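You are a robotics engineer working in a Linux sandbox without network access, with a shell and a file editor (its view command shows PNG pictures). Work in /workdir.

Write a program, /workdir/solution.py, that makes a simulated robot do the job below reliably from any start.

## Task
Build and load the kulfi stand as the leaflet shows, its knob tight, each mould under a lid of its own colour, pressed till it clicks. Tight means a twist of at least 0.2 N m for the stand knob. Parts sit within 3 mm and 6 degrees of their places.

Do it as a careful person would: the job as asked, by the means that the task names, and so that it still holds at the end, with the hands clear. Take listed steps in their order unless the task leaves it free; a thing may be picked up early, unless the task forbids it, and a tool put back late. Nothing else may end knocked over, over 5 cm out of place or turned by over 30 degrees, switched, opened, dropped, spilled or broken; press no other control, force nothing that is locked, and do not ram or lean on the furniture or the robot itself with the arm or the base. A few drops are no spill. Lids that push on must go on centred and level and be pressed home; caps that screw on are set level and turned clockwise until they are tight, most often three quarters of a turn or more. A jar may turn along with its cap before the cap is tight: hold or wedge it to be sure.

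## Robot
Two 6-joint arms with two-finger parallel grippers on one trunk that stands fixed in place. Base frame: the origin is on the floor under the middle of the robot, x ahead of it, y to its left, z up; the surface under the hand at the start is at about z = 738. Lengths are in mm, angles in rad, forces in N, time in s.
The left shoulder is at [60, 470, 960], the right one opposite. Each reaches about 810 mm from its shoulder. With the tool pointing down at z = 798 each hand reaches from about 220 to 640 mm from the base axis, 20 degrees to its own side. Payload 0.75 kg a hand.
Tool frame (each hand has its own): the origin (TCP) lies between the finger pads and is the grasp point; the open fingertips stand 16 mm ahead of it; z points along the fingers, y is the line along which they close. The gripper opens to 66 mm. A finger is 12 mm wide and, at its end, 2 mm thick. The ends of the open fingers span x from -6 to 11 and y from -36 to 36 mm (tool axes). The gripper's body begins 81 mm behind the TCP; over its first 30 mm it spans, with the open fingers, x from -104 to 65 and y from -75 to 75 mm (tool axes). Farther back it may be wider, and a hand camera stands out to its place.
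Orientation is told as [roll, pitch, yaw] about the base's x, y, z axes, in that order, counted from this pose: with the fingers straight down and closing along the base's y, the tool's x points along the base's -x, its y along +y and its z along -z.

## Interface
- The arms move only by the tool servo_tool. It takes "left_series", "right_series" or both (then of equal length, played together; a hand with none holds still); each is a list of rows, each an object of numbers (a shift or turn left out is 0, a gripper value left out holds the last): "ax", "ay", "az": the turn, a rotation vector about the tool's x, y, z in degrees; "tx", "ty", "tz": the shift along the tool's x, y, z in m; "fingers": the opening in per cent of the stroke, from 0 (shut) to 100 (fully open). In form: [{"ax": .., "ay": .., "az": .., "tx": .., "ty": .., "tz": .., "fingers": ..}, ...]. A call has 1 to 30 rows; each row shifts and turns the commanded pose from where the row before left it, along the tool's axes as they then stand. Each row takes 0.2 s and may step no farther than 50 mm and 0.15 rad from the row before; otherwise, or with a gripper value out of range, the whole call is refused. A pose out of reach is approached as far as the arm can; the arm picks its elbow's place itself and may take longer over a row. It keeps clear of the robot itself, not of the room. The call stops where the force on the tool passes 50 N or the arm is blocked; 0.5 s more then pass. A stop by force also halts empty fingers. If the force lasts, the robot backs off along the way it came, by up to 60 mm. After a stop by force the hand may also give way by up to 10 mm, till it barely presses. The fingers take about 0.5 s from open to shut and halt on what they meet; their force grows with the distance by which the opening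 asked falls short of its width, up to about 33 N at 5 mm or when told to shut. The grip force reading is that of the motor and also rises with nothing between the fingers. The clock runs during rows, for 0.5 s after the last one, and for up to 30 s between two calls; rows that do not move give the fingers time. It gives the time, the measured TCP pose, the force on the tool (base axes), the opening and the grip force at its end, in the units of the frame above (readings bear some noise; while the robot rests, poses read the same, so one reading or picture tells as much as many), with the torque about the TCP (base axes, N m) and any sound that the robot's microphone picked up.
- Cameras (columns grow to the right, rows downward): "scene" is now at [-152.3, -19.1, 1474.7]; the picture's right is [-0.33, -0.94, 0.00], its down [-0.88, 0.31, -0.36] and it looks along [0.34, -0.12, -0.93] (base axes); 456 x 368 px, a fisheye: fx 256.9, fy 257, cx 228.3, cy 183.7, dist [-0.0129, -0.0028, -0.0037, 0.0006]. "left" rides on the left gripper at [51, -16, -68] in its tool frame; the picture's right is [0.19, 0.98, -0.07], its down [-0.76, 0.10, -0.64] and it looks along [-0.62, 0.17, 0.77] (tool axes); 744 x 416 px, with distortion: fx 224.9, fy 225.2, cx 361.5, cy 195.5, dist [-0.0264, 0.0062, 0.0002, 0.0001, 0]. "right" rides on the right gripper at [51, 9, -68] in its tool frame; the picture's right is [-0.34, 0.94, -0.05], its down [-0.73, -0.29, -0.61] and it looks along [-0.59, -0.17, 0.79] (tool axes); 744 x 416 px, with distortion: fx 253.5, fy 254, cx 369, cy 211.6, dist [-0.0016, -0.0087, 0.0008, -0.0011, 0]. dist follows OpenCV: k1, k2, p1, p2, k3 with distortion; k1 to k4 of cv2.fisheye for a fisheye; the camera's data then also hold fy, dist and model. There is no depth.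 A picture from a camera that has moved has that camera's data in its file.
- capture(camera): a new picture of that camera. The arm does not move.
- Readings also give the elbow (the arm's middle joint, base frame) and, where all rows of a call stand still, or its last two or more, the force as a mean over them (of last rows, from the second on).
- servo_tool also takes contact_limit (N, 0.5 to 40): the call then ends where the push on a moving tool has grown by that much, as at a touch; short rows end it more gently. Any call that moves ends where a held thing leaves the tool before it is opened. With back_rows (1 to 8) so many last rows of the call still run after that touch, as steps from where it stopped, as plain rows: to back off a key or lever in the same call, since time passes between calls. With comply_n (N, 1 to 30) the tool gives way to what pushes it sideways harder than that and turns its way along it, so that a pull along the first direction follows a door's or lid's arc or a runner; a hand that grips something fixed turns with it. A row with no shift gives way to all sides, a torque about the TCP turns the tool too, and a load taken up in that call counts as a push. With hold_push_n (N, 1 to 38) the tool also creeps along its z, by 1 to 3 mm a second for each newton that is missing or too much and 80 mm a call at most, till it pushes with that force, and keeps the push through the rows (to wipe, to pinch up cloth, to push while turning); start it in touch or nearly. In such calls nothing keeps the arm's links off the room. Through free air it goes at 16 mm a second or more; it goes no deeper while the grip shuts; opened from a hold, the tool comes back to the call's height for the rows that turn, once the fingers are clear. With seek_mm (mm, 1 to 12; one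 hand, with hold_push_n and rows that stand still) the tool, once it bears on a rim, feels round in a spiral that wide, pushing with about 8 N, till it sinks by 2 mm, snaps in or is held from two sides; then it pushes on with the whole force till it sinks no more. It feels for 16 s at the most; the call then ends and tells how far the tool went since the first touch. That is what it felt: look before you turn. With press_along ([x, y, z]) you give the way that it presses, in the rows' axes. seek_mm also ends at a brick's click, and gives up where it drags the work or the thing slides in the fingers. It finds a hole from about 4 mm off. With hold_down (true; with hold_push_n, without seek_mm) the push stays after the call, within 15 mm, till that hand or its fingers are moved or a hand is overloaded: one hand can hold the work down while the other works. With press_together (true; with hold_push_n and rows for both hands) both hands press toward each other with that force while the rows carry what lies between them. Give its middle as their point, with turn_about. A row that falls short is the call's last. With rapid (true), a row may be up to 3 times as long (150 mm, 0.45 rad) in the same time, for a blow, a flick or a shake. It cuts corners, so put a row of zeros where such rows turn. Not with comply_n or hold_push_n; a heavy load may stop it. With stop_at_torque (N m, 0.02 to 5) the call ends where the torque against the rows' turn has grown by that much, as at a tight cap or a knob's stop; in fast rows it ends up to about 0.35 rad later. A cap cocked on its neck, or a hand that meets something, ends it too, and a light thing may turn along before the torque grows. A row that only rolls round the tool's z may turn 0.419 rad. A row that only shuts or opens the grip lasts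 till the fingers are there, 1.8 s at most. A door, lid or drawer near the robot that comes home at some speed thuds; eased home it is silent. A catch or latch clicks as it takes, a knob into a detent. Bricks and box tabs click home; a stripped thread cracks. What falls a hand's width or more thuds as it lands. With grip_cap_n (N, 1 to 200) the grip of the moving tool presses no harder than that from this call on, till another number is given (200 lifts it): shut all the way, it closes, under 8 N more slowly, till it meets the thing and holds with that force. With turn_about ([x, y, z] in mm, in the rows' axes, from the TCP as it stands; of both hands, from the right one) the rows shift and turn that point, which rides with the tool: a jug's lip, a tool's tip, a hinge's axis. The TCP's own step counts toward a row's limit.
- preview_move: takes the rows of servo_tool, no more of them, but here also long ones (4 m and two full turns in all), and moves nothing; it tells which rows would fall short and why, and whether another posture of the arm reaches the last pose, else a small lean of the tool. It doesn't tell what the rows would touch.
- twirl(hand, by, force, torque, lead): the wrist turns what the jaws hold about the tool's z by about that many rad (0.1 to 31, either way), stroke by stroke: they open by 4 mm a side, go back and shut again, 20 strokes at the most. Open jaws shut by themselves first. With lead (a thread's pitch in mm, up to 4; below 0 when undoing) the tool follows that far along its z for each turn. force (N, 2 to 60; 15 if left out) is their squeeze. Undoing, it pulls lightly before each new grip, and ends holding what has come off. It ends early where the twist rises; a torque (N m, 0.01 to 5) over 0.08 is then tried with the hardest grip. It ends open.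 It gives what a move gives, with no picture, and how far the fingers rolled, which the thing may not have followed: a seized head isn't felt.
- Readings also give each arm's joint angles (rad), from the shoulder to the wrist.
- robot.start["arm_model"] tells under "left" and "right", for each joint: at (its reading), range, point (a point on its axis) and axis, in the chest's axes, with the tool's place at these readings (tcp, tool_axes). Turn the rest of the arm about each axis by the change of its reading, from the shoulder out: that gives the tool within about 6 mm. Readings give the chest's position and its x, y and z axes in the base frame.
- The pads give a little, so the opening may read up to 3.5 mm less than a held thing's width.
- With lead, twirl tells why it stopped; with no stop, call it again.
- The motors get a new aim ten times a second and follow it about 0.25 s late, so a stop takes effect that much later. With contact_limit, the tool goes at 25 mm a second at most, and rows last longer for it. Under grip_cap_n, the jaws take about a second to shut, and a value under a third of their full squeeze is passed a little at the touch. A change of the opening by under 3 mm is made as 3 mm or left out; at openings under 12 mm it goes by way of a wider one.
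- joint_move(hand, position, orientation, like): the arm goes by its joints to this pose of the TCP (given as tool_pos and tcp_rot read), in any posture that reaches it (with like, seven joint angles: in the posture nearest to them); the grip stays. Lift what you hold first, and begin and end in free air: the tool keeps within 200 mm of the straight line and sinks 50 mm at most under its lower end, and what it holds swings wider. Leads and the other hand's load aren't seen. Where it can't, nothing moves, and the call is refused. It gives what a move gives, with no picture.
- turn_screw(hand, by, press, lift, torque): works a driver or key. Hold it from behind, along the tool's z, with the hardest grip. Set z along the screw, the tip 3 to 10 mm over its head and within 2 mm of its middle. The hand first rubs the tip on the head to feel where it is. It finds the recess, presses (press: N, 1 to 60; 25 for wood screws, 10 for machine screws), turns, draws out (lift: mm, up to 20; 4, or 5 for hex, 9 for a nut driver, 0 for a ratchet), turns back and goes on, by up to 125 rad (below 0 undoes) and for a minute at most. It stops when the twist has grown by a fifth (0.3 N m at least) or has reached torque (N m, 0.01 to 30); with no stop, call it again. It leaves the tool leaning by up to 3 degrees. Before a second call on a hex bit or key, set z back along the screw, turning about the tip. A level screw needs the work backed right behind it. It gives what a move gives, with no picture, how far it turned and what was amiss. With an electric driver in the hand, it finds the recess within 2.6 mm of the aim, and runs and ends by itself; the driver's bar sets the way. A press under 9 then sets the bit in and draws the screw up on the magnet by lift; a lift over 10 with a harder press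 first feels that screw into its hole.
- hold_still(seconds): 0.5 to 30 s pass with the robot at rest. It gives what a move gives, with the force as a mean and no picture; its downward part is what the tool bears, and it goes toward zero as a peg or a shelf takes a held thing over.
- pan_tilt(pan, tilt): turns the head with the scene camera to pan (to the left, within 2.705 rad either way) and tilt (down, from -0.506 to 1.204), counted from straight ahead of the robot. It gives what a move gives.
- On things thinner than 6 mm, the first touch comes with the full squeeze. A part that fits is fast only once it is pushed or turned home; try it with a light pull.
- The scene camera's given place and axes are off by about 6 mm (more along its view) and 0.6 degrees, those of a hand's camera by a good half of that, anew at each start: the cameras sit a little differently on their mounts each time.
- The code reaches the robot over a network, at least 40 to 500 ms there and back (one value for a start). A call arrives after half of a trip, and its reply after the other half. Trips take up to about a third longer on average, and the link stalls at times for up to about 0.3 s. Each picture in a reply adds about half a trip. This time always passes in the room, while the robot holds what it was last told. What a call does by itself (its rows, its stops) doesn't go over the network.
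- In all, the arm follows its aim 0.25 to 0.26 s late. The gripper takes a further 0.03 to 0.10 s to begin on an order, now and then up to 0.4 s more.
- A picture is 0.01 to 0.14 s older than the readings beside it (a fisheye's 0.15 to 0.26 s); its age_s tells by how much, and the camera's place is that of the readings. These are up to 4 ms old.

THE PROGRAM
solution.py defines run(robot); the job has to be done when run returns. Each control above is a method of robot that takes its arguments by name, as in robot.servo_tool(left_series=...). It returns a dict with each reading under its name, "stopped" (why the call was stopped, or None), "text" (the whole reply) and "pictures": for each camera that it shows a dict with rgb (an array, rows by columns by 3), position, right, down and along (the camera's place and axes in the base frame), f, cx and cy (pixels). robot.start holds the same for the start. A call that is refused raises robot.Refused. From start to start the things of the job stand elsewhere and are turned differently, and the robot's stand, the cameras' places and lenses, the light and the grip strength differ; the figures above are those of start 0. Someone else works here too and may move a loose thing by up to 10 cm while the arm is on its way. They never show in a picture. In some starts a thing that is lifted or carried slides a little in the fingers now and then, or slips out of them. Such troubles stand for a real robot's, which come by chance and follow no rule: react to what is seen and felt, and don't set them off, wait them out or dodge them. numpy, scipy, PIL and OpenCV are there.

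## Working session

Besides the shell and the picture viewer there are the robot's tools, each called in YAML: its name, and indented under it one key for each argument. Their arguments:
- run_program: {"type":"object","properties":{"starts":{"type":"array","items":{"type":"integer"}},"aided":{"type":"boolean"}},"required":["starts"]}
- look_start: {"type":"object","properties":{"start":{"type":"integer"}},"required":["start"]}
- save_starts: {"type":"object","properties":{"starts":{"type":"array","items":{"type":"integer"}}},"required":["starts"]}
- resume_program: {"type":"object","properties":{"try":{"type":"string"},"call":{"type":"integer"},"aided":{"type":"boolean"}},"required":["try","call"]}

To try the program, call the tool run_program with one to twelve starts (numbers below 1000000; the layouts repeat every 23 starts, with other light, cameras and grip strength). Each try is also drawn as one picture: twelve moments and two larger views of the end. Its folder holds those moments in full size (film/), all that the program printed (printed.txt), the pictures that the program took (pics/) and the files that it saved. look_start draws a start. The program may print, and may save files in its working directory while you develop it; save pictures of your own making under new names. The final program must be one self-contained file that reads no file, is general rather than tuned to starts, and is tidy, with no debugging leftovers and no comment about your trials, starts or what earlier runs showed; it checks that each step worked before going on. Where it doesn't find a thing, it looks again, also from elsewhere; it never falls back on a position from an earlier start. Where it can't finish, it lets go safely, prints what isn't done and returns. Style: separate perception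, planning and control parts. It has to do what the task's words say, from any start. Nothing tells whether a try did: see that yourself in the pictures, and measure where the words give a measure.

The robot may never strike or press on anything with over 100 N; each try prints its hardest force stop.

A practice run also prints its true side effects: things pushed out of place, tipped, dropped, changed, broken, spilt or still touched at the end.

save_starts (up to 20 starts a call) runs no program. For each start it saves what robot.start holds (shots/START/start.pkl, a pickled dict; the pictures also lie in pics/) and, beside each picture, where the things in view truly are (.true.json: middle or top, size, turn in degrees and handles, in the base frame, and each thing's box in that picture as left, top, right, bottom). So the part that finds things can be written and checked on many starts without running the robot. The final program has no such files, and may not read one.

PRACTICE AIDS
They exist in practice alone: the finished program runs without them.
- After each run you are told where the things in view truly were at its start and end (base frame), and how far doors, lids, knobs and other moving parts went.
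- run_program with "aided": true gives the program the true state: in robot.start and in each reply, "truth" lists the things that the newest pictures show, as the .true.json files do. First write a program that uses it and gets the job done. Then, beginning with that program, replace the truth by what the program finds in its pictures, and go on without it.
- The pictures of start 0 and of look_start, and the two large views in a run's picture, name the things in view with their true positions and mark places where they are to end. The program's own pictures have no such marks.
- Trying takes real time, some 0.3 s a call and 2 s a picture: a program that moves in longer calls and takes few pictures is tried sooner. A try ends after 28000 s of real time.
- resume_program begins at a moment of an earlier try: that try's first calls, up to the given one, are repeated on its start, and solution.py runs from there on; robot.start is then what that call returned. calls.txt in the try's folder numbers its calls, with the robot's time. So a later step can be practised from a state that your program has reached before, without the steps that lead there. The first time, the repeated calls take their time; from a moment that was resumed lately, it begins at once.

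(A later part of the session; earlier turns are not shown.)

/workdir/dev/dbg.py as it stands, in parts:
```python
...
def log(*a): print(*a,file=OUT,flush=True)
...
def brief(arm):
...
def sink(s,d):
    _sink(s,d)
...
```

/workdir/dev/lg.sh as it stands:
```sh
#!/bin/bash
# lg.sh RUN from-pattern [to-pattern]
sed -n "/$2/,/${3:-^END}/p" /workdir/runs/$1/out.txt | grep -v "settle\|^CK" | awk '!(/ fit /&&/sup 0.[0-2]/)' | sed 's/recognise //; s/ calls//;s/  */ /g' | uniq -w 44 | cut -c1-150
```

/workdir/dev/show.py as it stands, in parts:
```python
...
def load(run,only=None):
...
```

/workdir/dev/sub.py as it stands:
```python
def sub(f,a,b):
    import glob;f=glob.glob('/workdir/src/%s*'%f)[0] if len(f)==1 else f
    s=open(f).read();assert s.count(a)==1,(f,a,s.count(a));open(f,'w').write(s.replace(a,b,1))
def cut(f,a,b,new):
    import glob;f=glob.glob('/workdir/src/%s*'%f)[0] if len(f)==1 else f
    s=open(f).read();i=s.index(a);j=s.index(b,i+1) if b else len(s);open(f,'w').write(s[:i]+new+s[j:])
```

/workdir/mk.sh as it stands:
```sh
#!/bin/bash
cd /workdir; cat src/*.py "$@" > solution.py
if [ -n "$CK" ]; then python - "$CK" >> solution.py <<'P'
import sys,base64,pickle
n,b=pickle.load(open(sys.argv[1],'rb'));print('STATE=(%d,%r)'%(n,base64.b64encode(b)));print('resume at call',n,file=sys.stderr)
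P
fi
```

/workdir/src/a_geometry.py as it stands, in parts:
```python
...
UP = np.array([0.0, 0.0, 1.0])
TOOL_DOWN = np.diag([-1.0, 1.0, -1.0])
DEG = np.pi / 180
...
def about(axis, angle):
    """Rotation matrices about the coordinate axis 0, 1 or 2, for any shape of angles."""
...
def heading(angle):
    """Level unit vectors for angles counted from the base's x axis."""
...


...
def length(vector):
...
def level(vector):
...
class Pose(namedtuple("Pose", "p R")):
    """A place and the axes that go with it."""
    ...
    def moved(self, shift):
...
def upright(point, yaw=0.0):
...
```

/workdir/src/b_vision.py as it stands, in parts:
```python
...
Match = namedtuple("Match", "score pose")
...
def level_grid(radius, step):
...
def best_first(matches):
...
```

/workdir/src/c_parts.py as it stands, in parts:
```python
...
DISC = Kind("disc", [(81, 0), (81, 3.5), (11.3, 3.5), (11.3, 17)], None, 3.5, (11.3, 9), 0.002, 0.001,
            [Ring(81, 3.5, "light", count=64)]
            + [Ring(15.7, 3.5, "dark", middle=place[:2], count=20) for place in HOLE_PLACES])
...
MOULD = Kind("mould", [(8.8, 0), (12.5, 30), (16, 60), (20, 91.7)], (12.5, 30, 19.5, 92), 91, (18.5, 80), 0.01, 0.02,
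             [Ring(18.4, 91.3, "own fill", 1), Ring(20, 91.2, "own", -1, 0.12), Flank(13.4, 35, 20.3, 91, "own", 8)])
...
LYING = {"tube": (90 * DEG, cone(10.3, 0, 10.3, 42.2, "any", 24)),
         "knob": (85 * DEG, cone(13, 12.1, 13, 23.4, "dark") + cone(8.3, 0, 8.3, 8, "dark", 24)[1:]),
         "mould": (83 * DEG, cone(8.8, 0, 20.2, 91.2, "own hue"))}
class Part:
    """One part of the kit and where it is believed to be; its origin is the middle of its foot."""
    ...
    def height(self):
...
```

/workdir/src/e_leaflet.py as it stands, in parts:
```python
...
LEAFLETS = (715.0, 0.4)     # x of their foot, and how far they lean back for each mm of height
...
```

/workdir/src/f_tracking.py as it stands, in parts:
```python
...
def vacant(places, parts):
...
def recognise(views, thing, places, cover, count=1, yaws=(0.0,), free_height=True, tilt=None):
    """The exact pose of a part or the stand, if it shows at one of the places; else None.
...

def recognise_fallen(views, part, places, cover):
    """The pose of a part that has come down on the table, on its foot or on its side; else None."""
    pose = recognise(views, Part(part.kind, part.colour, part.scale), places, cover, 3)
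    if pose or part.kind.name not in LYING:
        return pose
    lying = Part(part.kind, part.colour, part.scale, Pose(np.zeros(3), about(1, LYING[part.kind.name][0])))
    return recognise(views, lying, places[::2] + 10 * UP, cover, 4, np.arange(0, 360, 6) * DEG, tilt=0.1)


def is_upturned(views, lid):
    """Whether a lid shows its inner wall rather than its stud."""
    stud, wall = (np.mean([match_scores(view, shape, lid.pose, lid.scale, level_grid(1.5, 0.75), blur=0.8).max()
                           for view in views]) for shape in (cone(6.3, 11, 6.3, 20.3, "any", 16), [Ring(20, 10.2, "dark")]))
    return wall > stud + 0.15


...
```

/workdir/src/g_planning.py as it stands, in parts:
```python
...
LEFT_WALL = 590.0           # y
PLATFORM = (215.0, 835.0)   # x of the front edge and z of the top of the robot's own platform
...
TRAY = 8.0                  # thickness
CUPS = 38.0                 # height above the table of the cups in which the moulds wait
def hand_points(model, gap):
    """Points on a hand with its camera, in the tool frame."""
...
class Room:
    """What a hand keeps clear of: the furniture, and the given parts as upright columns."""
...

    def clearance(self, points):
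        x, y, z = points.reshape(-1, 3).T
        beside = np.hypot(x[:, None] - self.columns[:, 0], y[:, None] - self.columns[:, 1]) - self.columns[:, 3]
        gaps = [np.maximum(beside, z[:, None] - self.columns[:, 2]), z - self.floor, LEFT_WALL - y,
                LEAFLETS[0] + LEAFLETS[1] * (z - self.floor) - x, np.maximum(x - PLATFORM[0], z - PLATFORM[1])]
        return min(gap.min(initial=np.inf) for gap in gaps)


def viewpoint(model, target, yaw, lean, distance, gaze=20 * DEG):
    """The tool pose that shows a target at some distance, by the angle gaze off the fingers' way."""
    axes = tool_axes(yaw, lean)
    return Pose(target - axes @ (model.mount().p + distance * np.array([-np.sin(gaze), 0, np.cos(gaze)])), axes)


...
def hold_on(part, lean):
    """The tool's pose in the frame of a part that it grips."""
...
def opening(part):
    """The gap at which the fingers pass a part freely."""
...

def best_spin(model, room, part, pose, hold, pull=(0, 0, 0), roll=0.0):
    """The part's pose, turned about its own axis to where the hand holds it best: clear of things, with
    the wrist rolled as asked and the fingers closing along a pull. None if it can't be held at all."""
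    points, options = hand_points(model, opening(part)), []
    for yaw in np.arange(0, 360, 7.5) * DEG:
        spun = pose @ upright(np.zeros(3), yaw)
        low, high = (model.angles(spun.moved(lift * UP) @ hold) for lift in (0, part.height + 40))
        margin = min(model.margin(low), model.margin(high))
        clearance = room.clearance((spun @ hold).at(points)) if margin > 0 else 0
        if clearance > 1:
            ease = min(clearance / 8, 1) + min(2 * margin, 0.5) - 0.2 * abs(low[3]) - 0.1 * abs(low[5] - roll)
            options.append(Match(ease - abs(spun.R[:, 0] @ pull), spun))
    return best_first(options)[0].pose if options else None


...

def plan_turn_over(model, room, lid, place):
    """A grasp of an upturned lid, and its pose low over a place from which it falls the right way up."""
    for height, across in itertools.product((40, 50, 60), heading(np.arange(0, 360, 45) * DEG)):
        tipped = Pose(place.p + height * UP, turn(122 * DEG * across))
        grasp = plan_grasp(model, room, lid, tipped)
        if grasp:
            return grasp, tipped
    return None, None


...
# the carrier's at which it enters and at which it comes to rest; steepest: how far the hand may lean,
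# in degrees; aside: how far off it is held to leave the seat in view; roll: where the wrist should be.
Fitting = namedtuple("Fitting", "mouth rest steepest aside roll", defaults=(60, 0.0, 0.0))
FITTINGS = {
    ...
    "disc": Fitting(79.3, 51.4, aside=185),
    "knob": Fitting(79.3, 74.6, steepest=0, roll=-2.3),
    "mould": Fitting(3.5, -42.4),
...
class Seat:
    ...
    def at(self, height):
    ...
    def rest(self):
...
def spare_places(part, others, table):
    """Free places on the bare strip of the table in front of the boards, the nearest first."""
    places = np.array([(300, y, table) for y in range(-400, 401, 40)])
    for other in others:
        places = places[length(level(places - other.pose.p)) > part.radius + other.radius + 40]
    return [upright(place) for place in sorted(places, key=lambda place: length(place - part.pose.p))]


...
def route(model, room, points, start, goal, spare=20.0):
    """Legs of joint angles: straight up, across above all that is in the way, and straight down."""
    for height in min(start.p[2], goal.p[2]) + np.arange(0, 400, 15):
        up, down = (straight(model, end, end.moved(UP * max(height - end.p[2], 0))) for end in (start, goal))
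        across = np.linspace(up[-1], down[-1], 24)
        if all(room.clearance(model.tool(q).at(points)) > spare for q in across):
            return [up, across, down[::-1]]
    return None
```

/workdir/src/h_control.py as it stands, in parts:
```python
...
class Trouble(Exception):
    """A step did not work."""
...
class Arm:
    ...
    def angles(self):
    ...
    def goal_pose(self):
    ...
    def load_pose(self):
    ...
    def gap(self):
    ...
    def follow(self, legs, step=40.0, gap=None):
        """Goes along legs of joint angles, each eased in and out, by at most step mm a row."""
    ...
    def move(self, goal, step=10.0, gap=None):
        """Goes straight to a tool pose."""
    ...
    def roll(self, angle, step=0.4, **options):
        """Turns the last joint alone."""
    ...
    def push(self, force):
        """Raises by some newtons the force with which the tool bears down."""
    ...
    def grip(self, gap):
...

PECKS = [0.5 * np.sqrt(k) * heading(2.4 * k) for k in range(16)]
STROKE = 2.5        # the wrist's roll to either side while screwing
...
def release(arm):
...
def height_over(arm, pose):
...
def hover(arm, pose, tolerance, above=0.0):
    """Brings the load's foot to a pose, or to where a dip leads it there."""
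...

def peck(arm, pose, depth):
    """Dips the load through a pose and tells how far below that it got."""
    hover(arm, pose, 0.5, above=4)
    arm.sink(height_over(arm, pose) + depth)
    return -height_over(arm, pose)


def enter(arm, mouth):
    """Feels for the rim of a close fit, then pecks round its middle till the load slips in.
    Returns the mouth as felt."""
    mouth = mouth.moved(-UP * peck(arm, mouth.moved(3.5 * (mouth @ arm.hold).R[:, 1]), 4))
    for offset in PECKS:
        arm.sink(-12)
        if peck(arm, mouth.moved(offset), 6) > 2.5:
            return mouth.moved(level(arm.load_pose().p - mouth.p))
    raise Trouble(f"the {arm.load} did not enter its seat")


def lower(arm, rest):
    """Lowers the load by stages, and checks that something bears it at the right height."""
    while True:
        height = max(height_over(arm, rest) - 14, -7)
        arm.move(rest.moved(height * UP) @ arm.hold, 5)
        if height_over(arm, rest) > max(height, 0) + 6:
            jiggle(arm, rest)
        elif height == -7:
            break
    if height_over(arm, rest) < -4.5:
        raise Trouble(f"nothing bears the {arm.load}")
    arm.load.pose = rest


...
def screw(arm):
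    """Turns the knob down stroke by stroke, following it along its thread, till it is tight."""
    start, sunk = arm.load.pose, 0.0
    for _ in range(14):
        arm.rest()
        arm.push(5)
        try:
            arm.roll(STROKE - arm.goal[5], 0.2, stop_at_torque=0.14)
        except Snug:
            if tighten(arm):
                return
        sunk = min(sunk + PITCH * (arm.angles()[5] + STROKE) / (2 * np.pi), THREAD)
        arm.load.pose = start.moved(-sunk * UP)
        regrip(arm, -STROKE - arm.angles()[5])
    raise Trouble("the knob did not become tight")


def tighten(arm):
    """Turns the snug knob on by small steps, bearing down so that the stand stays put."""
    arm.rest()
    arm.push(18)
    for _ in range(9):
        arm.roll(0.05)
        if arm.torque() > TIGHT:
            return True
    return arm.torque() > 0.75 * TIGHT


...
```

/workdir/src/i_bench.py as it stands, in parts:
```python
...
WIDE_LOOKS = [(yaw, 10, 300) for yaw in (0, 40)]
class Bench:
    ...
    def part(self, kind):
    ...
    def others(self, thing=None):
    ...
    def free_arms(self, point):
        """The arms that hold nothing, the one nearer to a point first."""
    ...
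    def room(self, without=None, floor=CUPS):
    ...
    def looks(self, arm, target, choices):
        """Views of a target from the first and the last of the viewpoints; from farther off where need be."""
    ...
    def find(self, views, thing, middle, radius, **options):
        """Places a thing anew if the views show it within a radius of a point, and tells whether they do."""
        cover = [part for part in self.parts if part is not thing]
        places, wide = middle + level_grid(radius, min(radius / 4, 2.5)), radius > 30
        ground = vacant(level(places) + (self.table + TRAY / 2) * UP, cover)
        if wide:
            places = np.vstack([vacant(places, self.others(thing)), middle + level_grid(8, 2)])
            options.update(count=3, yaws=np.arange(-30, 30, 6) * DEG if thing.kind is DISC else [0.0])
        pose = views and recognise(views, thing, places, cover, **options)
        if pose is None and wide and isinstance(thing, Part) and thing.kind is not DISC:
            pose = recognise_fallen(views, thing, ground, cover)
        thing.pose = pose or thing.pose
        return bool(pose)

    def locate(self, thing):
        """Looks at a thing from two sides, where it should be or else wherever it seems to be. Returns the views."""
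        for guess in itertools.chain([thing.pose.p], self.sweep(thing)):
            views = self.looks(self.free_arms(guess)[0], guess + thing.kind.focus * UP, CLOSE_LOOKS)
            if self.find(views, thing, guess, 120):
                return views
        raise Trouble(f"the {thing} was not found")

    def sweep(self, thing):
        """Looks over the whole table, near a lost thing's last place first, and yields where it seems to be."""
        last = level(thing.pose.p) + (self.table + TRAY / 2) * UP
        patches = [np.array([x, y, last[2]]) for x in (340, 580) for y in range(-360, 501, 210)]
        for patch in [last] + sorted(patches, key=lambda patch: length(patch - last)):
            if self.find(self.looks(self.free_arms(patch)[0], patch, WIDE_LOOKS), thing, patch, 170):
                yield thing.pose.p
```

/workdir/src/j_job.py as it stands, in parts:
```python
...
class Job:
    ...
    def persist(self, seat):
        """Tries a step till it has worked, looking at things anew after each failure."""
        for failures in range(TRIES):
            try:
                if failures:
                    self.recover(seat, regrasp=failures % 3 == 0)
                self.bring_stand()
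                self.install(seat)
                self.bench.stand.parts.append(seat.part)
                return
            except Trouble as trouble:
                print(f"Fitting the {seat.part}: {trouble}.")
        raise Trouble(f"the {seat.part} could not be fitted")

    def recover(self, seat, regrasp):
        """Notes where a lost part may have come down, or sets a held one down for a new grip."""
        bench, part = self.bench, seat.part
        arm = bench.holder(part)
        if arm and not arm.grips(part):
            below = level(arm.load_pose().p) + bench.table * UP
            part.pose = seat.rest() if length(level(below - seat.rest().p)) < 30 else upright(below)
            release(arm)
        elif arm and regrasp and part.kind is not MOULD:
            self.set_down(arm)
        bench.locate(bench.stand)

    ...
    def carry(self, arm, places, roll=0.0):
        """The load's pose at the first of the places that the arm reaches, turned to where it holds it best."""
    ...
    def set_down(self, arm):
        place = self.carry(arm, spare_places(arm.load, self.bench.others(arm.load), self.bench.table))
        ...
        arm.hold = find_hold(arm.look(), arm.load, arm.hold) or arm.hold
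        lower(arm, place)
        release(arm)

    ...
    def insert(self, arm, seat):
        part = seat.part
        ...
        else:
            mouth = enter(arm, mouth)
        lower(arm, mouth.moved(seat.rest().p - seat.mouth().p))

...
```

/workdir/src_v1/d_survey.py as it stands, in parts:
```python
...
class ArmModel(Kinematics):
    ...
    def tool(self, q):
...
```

```bash
cd /workdir/dev && python - <<'E'
from sub import *
sub('h','PECKS = [0.5 * np.sqrt(k) * heading(2.4 * k) for k in range(16)]','PECKS = [0.62 * np.sqrt(k) * heading(2.4 * k) for k in range(24)]')
cut('h','def peck(','def lower(','''def peck(arm, pose, depth):
    """Dips the load through a pose and tells how far below that it got."""
    hover(arm, pose, 0.5, above=4)
    arm.sink(height_over(arm, pose) + depth)
    return -height_over(arm, pose)


def feel_rim(arm, mouth):
    """Sets the load lightly on the rim beside a mouth, and returns the mouth at that height."""
    peck(arm, mouth.moved(4.5 * (mouth @ arm.hold).R[:, 1]), 4)
    for depth in (4, 7):
        if -height_over(arm, mouth) > depth - 2:
            arm.sink(3)
    return mouth.moved(UP * height_over(arm, mouth))


def enter(arm, mouth, catch):
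    """Pecks round the middle of a close fit till the load goes deeper, by catch, than the time before.
    Returns the mouth as felt."""
    mouth = feel_rim(arm, mouth)
    for offset in PECKS:
        arm.sink(-12)
        depth = peck(arm, mouth.moved(offset), 6)
        if depth > catch:
            return mouth.moved(level(arm.load_pose().p - mouth.p))
        mouth = mouth.moved(-depth * UP)
    raise Trouble(f"the {arm.load} did not enter its seat")


''')
sub('g','''# in degrees; aside: how far off it is held to leave the seat in view; roll: where the wrist should be.
Fitting = namedtuple("Fitting", "mouth rest steepest aside roll", defaults=(60, 0.0, 0.0))''','''# in degrees; aside: how far off it is held to leave the seat in view; roll: where the wrist should be;
# catch: how far it sinks at least when it enters.
Fitting = namedtuple("Fitting", "mouth rest steepest aside roll catch", defaults=(60, 0.0, 0.0, 2.8))''')
sub('g','steepest=0, roll=-2.3)','steepest=0, roll=-2.3, catch=1.6)')
sub('j','enter(arm, mouth)','enter(arm, mouth, seat.fitting.catch)')
cut('g','def best_spin','def plan_turn_over','''def best_spin(model, room, part, pose, hold, pull=(0, 0, 0), roll=0.0, spare=0.0):
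    """The part's pose, turned about its own axis to where the hand holds it best: clear of things, with
    the wrist rolled as asked and the fingers closing along a pull. None if it can't be held with an
    angle to spare in each joint."""
    points, options = hand_points(model, opening(part)), []
    for yaw in np.arange(0, 360, 7.5) * DEG:
        spun = pose @ upright(np.zeros(3), yaw)
        low, high = (spun.moved(lift * UP) @ hold for lift in (0, part.height + 40))
        q = model.angles(low)
        margin = min(model.margin(q), model.margin(model.angles(high)))
        clearance = room.clearance(low.at(points)) if margin > spare else 0
        if clearance > 1:
            freedom = min(clearance / 8, 1) + min(room.clearance(high.at(points)) / 30, 1) + min(2 * margin, 0.5)
            options.append(Match(freedom - 0.2 * abs(q[3]) - 0.1 * abs(q[5] - roll) - abs(spun.R[:, 0] @ pull), spun))
    return best_first(options)[0].pose if options else None


def plan_grasp(model, room, part, target, steepest=60, pull=(0, 0, 0)):
    """The tool pose that grips a part, leaning as little as is needed to bring it to a target too."""
    leans = sorted(range(-steepest, steepest + 1, 5), key=lambda lean: abs(lean) + 12 * (lean < 0))
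    for spare, lean in itertools.product((0.18, 0.0), leans):
        hold = hold_on(part, lean * DEG)
        start = best_spin(model, room, part, part.pose, hold, pull)
        if start and best_spin(model, room, part, target, hold, spare=spare):
            return start @ hold
    return None


''')
sub('g','''    for height in min(start.p[2], goal.p[2]) + np.arange(0, 400, 15):
''','''    for least, height in itertools.product((spare, 1.0), min(start.p[2], goal.p[2]) + np.arange(0, 400, 15)):
''')
sub('g','''        if all(room.clearance(model.tool(q).at(points)) > spare for q in across):''','''        if all(room.clearance(model.tool(q).at(points) - (spare - least) * UP) > least for q in across):''')
sub('j','regrasp=failures % 3 == 0','regrasp=seat.loose or failures % 2 == 0')
sub('j','elif arm and regrasp and part.kind is not MOULD:','elif arm and regrasp:')
sub('j','''        lower(arm, place)
        release(arm)''','''        arm.move(place.moved(-5 * UP) @ arm.hold, 5)
        arm.load.pose = place
        release(arm)''')
sub('g','''    places = np.array([(300, y, table) for y in range(-400, 401, 40)])
    for other in others:
        places = places[length(level(places - other.pose.p)) > part.radius + other.radius + 40]''','''    places = np.array([(290, y, table) for y in range(-400, 401, 40)])
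    for other in others:
        places = places[length(level(places - other.pose.p)) > part.radius + 2 * other.radius + 25]''')
cut('f','def recognise_fallen','def is_upturned','''def recognise_fallen(views, part, places, cover, yaws):
    """The pose of a part that has come down on the table, on its foot or on its side; else None."""
    pose = recognise(views, Part(part.kind, part.colour, part.scale), places, cover, 3, yaws, tilt=0.1)
    if pose or part.kind.name not in LYING:
        return pose
    lying = Part(part.kind, part.colour, part.scale, Pose(np.zeros(3), about(1, LYING[part.kind.name][0])))
    return recognise(views, lying, places[::2] + 10 * UP, cover, 4, np.arange(0, 360, 6) * DEG, tilt=0.1)


''')
cut('i','        cover = [part for part in self.parts','        thing.pose = pose or','''        cover = [part for part in self.parts if part is not thing]
        places = middle + level_grid(radius, min(radius / 4, 2.5))
        if radius < 30:
            pose = recognise(views, thing, places, cover, **options)
        else:
            yaws = np.arange(-30, 30, 6) * DEG if thing.kind is DISC else [0.0]
            likely = np.vstack([vacant(places, self.others(thing)), middle + level_grid(8, 2)])
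            pose = recognise(views, thing, likely, cover, 3, yaws, **options)
            if pose is None and thing is not self.stand:
                ground = vacant(level(places) + (self.table + TRAY / 2) * UP, cover)
                pose = recognise_fallen(views, thing, ground, cover, yaws)
''')
sub('i','''            if self.find(views, thing, guess, 120):''','''            if views and self.find(views, thing, guess, 120):''')
sub('i','''            if self.find(self.looks(self.free_arms(patch)[0], patch, WIDE_LOOKS), thing, patch, 170):''','''            views = self.looks(self.free_arms(patch)[0], patch, WIDE_LOOKS)
            if views and self.find(views, thing, patch, 170):''')
E
cat t11.py | head -40; time python t11.py | cut -c1-200
```

```text
from common import *
import json
for s in map(int,sys.argv[1:]):
    st=pickle.load(open(f'/workdir/shots/{s}/start.pkl','rb'))
    T=[t for t in json.load(open(glob.glob(f'/workdir/shots/{s}/pics/*scene.true.json')[0]))['things'] if 'board' not in t['name']]
    L,R=ArmModel(st,'left'),ArmModel(st,'right');P=true_parts(T);g=lambda k:next(p for p in P if p.kind is k);base=g(BASE);z=base.pose.p[2];S=Stand(base)
    oth=lambda *q:[p for p in P if p not in q]
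    lean=lambda G:'--' if G is None else '%d'%round(np.arcsin(-G.R[2,0])/DEG)
    pl=stand_place(L,R,S,oth(base));way=pl.p-base.pose.p;m=min((L,R),key=lambda m:length(m.shoulder-base.pose.p))
    out=[s,'u%.2f'%base.scale,pl.p[:2],lean(plan_grasp(m,Room(z,oth(base)),base,pl,pull=unit(way)))];S.pose=pl
    def do(seat,m):
        G=plan_grasp(m,Room(z,oth(seat.part)),seat.part,seat.rest(),seat.fitting.steepest);o=lean(G)
        if G is None: o+='(%s)'%lean(plan_grasp(m,Room(z,oth(seat.part)),seat.part,spare_places(seat.part,oth(seat.part),z)[0]))
        else:
            c=Room(z,oth(seat.part)).clearance(G.at(hand_points(m,opening(seat.part))))
            if c<5: o+='c%.0f'%c
        seat.part.pose=seat.rest();S.parts.append(seat.part);return o
    out+=['|']+[do(Seat(g(k),base),R) for k in (TUBE,DISC,KNOB)]
    near=lambda k,c:min((p for p in oth(*S.parts) if p.kind is k and p.colour==c),key=lambda p:length(p.pose.p-L.shoulder))
    first=[lean(plan_grasp(L,Room(z,oth(p)),p,Seat(p,g(DISC),loading_holes(g(DISC),L)[0]).rest())) for p in (near(MOULD,c) for c in COLOURS)]
    out+=['|',*first,'|']+[do(Seat(near(MOULD,c),g(DISC),h),L) for c,h in zip(COLOURS*2,loading_holes(g(DISC),L))]
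    out+=['|']+[do(Seat(near(LID,m.colour),m),L) for m in S.parts[4:10]]
    print(*out,flush=True)
real	0m0.459s
user	0m0.517s
sys	0m0.063s
```

```bash
cd /workdir/dev && python - <<'E'
from sub import *
cut('g','    def clearance(self','def viewpoint(','''    def clearance(self, points, relief=0.0):
        """The least distance of some points from anything, with the wall and the leaflets set back by relief."""
        x, y, z = points.reshape(-1, 3).T
        beside = np.hypot(x[:, None] - self.columns[:, 0], y[:, None] - self.columns[:, 1]) - self.columns[:, 3]
        gaps = [np.maximum(beside, z[:, None] - self.columns[:, 2]), z - self.floor,
                np.minimum(LEFT_WALL - y, LEAFLETS[0] + LEAFLETS[1] * (z - self.floor) - x) + relief,
                np.maximum(x - PLATFORM[0], z - PLATFORM[1])]
        return min(gap.min(initial=np.inf) for gap in gaps)


''')
sub('g','for least, height in itertools.product((spare, 1.0), ','for relief, height in itertools.product((0, spare), ')
sub('g','at(points) - (spare - least) * UP) > least for','at(points), relief) > spare for')
sub('t11.py',"""            if c<5: o+='c%.0f'%c
""","""            if c<5: o+='c%.0f'%c
            w=G.at(hand_points(m,66))[:,1].max()
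            if w>565: o+='w%.0f'%w
            if not route(m,Room(z+CUPS,P),hand_points(m,66),Pose(np.array([400,np.sign(m.shoulder[1])*250,950.]),TOOL_DOWN),G.moved(-50*G.R[:,2])): o+='NOWAY'
""")
E
(python t11.py 0 1 2 3 4 5 6 7 8 9 10 11 > /tmp/a &  python t11.py 12 13 14 15 16 17 18 19 20 21 22 > /tmp/b; wait); cat /tmp/a /tmp/b
```

```text
0 u1.00 [315.  20.] 15 | 40 10 0 | 0 10 5 | 0 10 5 0 20 5 | 0 5 0 0 0 0
1 u1.00 [315.  20.] 0 | 45 0 0 | 5 15 5 | 5 15 5 0 15 15 | 0 5 0 0 0 0
2 u1.04 [315.  25.] 15 | 0 0 0 | 0 20 10 | 0 20 10 5 30 20 | 0 5 0 0 0 0
3 u1.08 [320.  20.] 40 | 0 0 0 | 5 20 10 | 5 20 10 0 30 15 | 0 10 0 0 0 0
4 u1.02 [315.  25.] 15 | 0 10 0 | 0 20 5 | 0 20 5 0 25 15 | 0 5 0 0 0 0
5 u1.04 [315.  25.] 35 | 0 0 0 | 5 10 5 | 5 10 5 0 20 5 | 0 5 0 0 0 0
6 u1.07 [320.  25.] 10 | 0 0 0 | 5 20 15 | 5 20 15 5 30 15 | 0 10 0 0 0 0
7 u1.13 [325.  25.] 25 | 20 0 0 | 10 25 15 | 10 25 15 10 30 25 | 0 10 0 0 0 0
8 u1.05 [315.  25.] 25 | 0 10 0 | 10 30 20 | 10 30 20 15 40 25 | 0 5 0 0 0 0
9 u0.98 [310.  20.] 10 | 0 0 0 | 0 15 0 | 0 15 0 0 15 10 | 0 5 0 0 0 0
10 u1.09 [320.  25.] 25 | 0 0 0 | 5 20 15 | 5 20 15 5 30 15 | 0 10 0 0 0 0
11 u1.07 [320.  25.] 5 | 0 0 0 | 10 30 25 | 10 30 25 15 40 25 | 0 5 0 0 0 0
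12 u1.13 [325.  25.] 0 | 0 20 0 | 10 10 10 | 10 15 10 0 15 10 | 0 10 0w577 0 0 0
13 u1.04 [315.  25.] 15 | 0 0 0 | 5 25 10 | 5 25 10 5 25 25 | 0 5 0 0 0 0
14 u1.09 [320.  25.] 0 | 0 5 0 | 5 5 5 | 5 15 5 0 15 0 | 0 10 0 0 0 0
15 u0.99 [315.  20.] 15 | 0 10 0 | 0 20 15 | 0 20 15 5 30 15 | 0 5 0 0 0 0
16 u1.13 [325.  25.] 0 | 0 0 0 | 10 20 10 | 10 20 10 0 25 15 | 0 10 0 0 0 0
17 u1.11 [325.  25.] 0 | 0 10 0 | 10 25 15 | 10 25 15 5 30 25 | 0 10 0 0 0 0
18 u1.13 [325.  25.] 15 | 0 20 0 | 10 25 10 | 10 25 10 5 25 25 | 0 10 0 0 0 0
19 u1.06 [320.  25.] 10 | 0 10 0 | 5 5 5 | 5 15 5 0 10 0 | 0 10 0 0 0 0
20 u1.10 [320.  25.] 0 | 25 10 0 | 5 5 5 | 5 15 5 0 10 0 | 0 10 0 0 0 0
21 u1.05 [320.  25.] 25 | 0 20 0 | 5 15 5 | 5 15 5 0 20 15 | 0 5 0 0 0 0
22 u1.03 [315.  25.] 0 | 0 5 0 | 0 0 0 | 0 10 0 0 15 0 | 0 5 0 0 0 0
```

```bash
cd /workdir && echo "LAST=3" > dev/last.py && CK=runs/032_start107/ck_3.pkl ./mk.sh dev/dbg.py dev/last.py
```

```text
resume at call 165
```

resume_program:
  try: "032_start107"
  call: 165
  aided: true

```text
start 107: the program ran to its end; ended at 590 s after 125 calls; force stops 0; side effects: none; picture: runs/033_start107/film.png
truly, at the start (base frame, mm): kulfi stand base middle [485.0, 25.0, 777.0], turned -88.0 degrees; spacer tube middle [518.0, -145.0, 766.0], turned -25.0 degrees; mould holder disc middle [640.0, -249.0, 753.0], turned 11.0 degrees; pistachio kulfi mould middle [660.0, 392.0, 790.0], turned 35.0 degrees; mango kulfi mould middle [606.0, 312.0, 790.0], turned 166.0 degrees; rose kulfi mould middle [682.0, 253.0, 790.0], turned 137.0 degrees; pistachio kulfi mould middle [617.0, 243.0, 790.0], turned 43.0 degrees; mango kulfi mould middle [595.0, 382.0, 790.0], turned 135.0 degrees; rose kulfi mould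 middle [671.0, 323.0, 790.0], turned -8.0 degrees; stand knob middle [490.0, -189.0, 757.0], turned -1.0 degrees; green mould lid middle [438.0, 395.0, 752.0], turned 88.0 degrees; yellow mould lid middle [553.0, 240.0, 755.0], turned -108.0 degrees; pink mould lid middle [543.0, 309.0, 755.0], turned -159.0 degrees; green mould lid middle [530.0, 365.0, 755.0], turned -168.0 degrees; yellow mould lid middle [496.0, 230.0, 755.0], turned -167.0 degrees; pink mould lid middle [476.0, 289.0, 755.0], turned -21.0 degrees
truly, at the end (base frame, mm): kulfi stand base middle [309.0, 23.0, 777.0], turned -134.0 degrees; spacer tube middle [309.0, 24.0, 768.0], turned -50.0 degrees; mould holder disc middle [309.0, 23.0, 797.0], turned 15.0 degrees; pistachio kulfi mould middle [660.0, 392.0, 790.0], turned 35.0 degrees; mango kulfi mould middle [606.0, 312.0, 790.0], turned 166.0 degrees; rose kulfi mould middle [682.0, 253.0, 790.0], turned 137.0 degrees; pistachio kulfi mould middle [617.0, 243.0, 790.0], turned 43.0 degrees; mango kulfi mould middle [595.0, 382.0, 790.0], turned 135.0 degrees; rose kulfi mould middle [671.0, 323.0, 790.0], turned -8.0 degrees; stand knob middle [309.0, 23.0, 818.0], turned 113.0 degrees; green mould lid middle [438.0, 395.0, 752.0], turned 88.0 degrees; yellow mould lid middle [553.0, 240.0, 755.0], turned -108.0 degrees; pink mould lid middle [543.0, 309.0, 755.0], turned -159.0 degrees; green mould lid middle [530.0, 365.0, 755.0], turned -168.0 degrees; yellow mould lid middle [496.0, 230.0, 755.0], turned -167.0 degrees; pink mould lid middle [476.0, 289.0, 755.0], turned -21.0 degrees
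#285 STOP enough
```

```bash
cd /workdir && dev/lg.sh 033_start107 "===== 3" | grep -v " fit "; grep -h "tighten" runs/03[02]*/out.txt | cut -c1-100
```

```text
===== 3 knob t=0
 take r 4 #178 [ 491. -192.8 741.7] gap 24.8 M 0.07 Fz 6 lean 0 T ([489.0, -188.0, 757.0], 0, 745.0)
 peck #187 [314.9 19.3 813.8] gap 24.8 M 0.03 Fz 5
 peck #190 [314.8 23.1 811.6] gap 24.8 M 0.01 Fz 6
 enter r 8 #190 [314.8 23.1 811.6] gap 24.8 M 0.01 Fz 6 to [315.6 23.6 814.5]
 lower r 1 #191 [314.9 23.3 811.6] gap 24.8 M 0.05 Fz 4 to [314.8 23.1 809.1]
 regrip r 6 #200 [315.9 23. 807.1] gap 24.8 M 0.00 Fz 1
 regrip r 6 #209 [315.6 22.3 805.7] gap 24.8 M 0.02 Fz -1
 regrip r 6 #218 [314.6 22.1 805.4] gap 24.8 M 0.03 Fz 2
 regrip r 6 #227 [314.6 22.3 805.3] gap 24.8 M -0.02 Fz -1
 regrip r 6 #236 [314.5 21.6 804.1] gap 24.8 M 0.00 Fz -1
 regrip r 6 #245 [314.8 22.1 802.8] gap 24.8 M 0.07 Fz 3
 regrip r 6 #254 [315. 21.7 801.5] gap 24.8 M 0.06 Fz 2
 regrip r 6 #263 [313.7 20.6 800. ] gap 24.8 M 0.00 Fz 0
 regrip r 6 #272 [314.6 21.5 800.6] gap 24.8 M 0.03 Fz -1
 #275 servo_tool: stopped in row 2 (right hand): the torque grew by the amount asked; the commanded pose is now the measured one
 tighten r 6 #281 [314.5 20.7 800.4] gap 25.2 M 0.49 Fz 11
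 screw r 90 #281 [314.5 20.7 800.4] gap 25.2 M 0.49 Fz 11
 done ([309.0, 23.0, 818.0], 0, 806.0) ([309.0, 23.0, 777.0], 0, 737.0)
!!!! #285 STOP enough
END t=590 real 588
  tighten l 6 calls #277 [312.3  26.  809.2] gap 26.4 M 0.47 Fz 8
  tighten l 11 calls #296 [306.8  14.7 814.2] gap 24.5 M 0.37 Fz 10
  tighten r 7 calls #253 [319.6  23.1 821.9] gap 27.3 M 0.46 Fz 7
  tighten r 11 calls #261 [315.9  21.5 803.6] gap 26.6 M 0.33 Fz 5
  tighten r 6 calls #274 [308.7  29.6 822.1] gap 25.4 M 0.45 Fz 4
  tighten l 3 calls #300 [315.5  22.9 826.5] gap 28.3 M 0.43 Fz 4
  tighten r 8 calls #452 [314.8  19.1 808.5] gap 27.1 M 0.51 Fz 5
  tighten r 4 calls #280 [276.3 -10.9 819.3] gap 29.3 M 0.46 Fz 5
  tighten r 4 calls #268 [323.3  25.  825.7] gap 27.9 M 0.46 Fz 5
  tighten r 5 calls #420 [313.3  30.  815.2] gap 26.9 M 0.43 Fz 5
  tighten r 4 calls #298 [318.8  12.4 811.5] gap 27.9 M 0.55 Fz 10
```

```bash
cd /workdir/dev && python - <<'E'
from sub import *
sub('h','''    arm.push(18)
    for _ in range(9):
        arm.roll(0.05)
''','''    arm.push(18)
    for _ in range(9):
        arm.push(2)
        arm.roll(0.05)
''')
sub('h','for _ in range(14):','for _ in range(16):')
E
cat > drops.py <<'E'
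DROPPED=set()
_aim=Job.aim
def aim(s,arm,seat):
    b=s.bench;k=len(b.stand.parts);rng=np.random.default_rng(int(b.stand.scale*1e6))
    plan={int(rng.integers(1,4)):'way',4:'way',int(rng.integers(5,10)):'way',10:'way',11:'seat',13:'way',14:'seat'}
    how=plan.get(k) if k not in DROPPED else None
    if how is None: return _aim(s,arm,seat)
    DROPPED.add(k)
    if how=='way':
        mouth=Pose(seat.mouth().p,s.carry(arm,[seat.rest()],seat.fitting.roll).R)
        up,across,_=route(arm.model,b.room(),arm.points(),arm.goal_pose(),mouth.moved(22*UP)@arm.hold)
        arm.follow([up,across[:int(np.random.default_rng(k+int(b.stand.scale*1e6)).integers(4,17))]])
    else:
        m=_aim(s,arm,seat);hover(arm,m.moved([3,2,0]),1,above=6)
    log('DROP',how,brief(arm));ld=arm.load;arm.load=None;arm.grip(66);arm.grip(0);arm.load=ld
    raise Trouble('dropped on purpose')
Job.aim=aim
E
cd ..; ./mk.sh dev/dbg.py dev/drops.py
```

```text
(no output)
```

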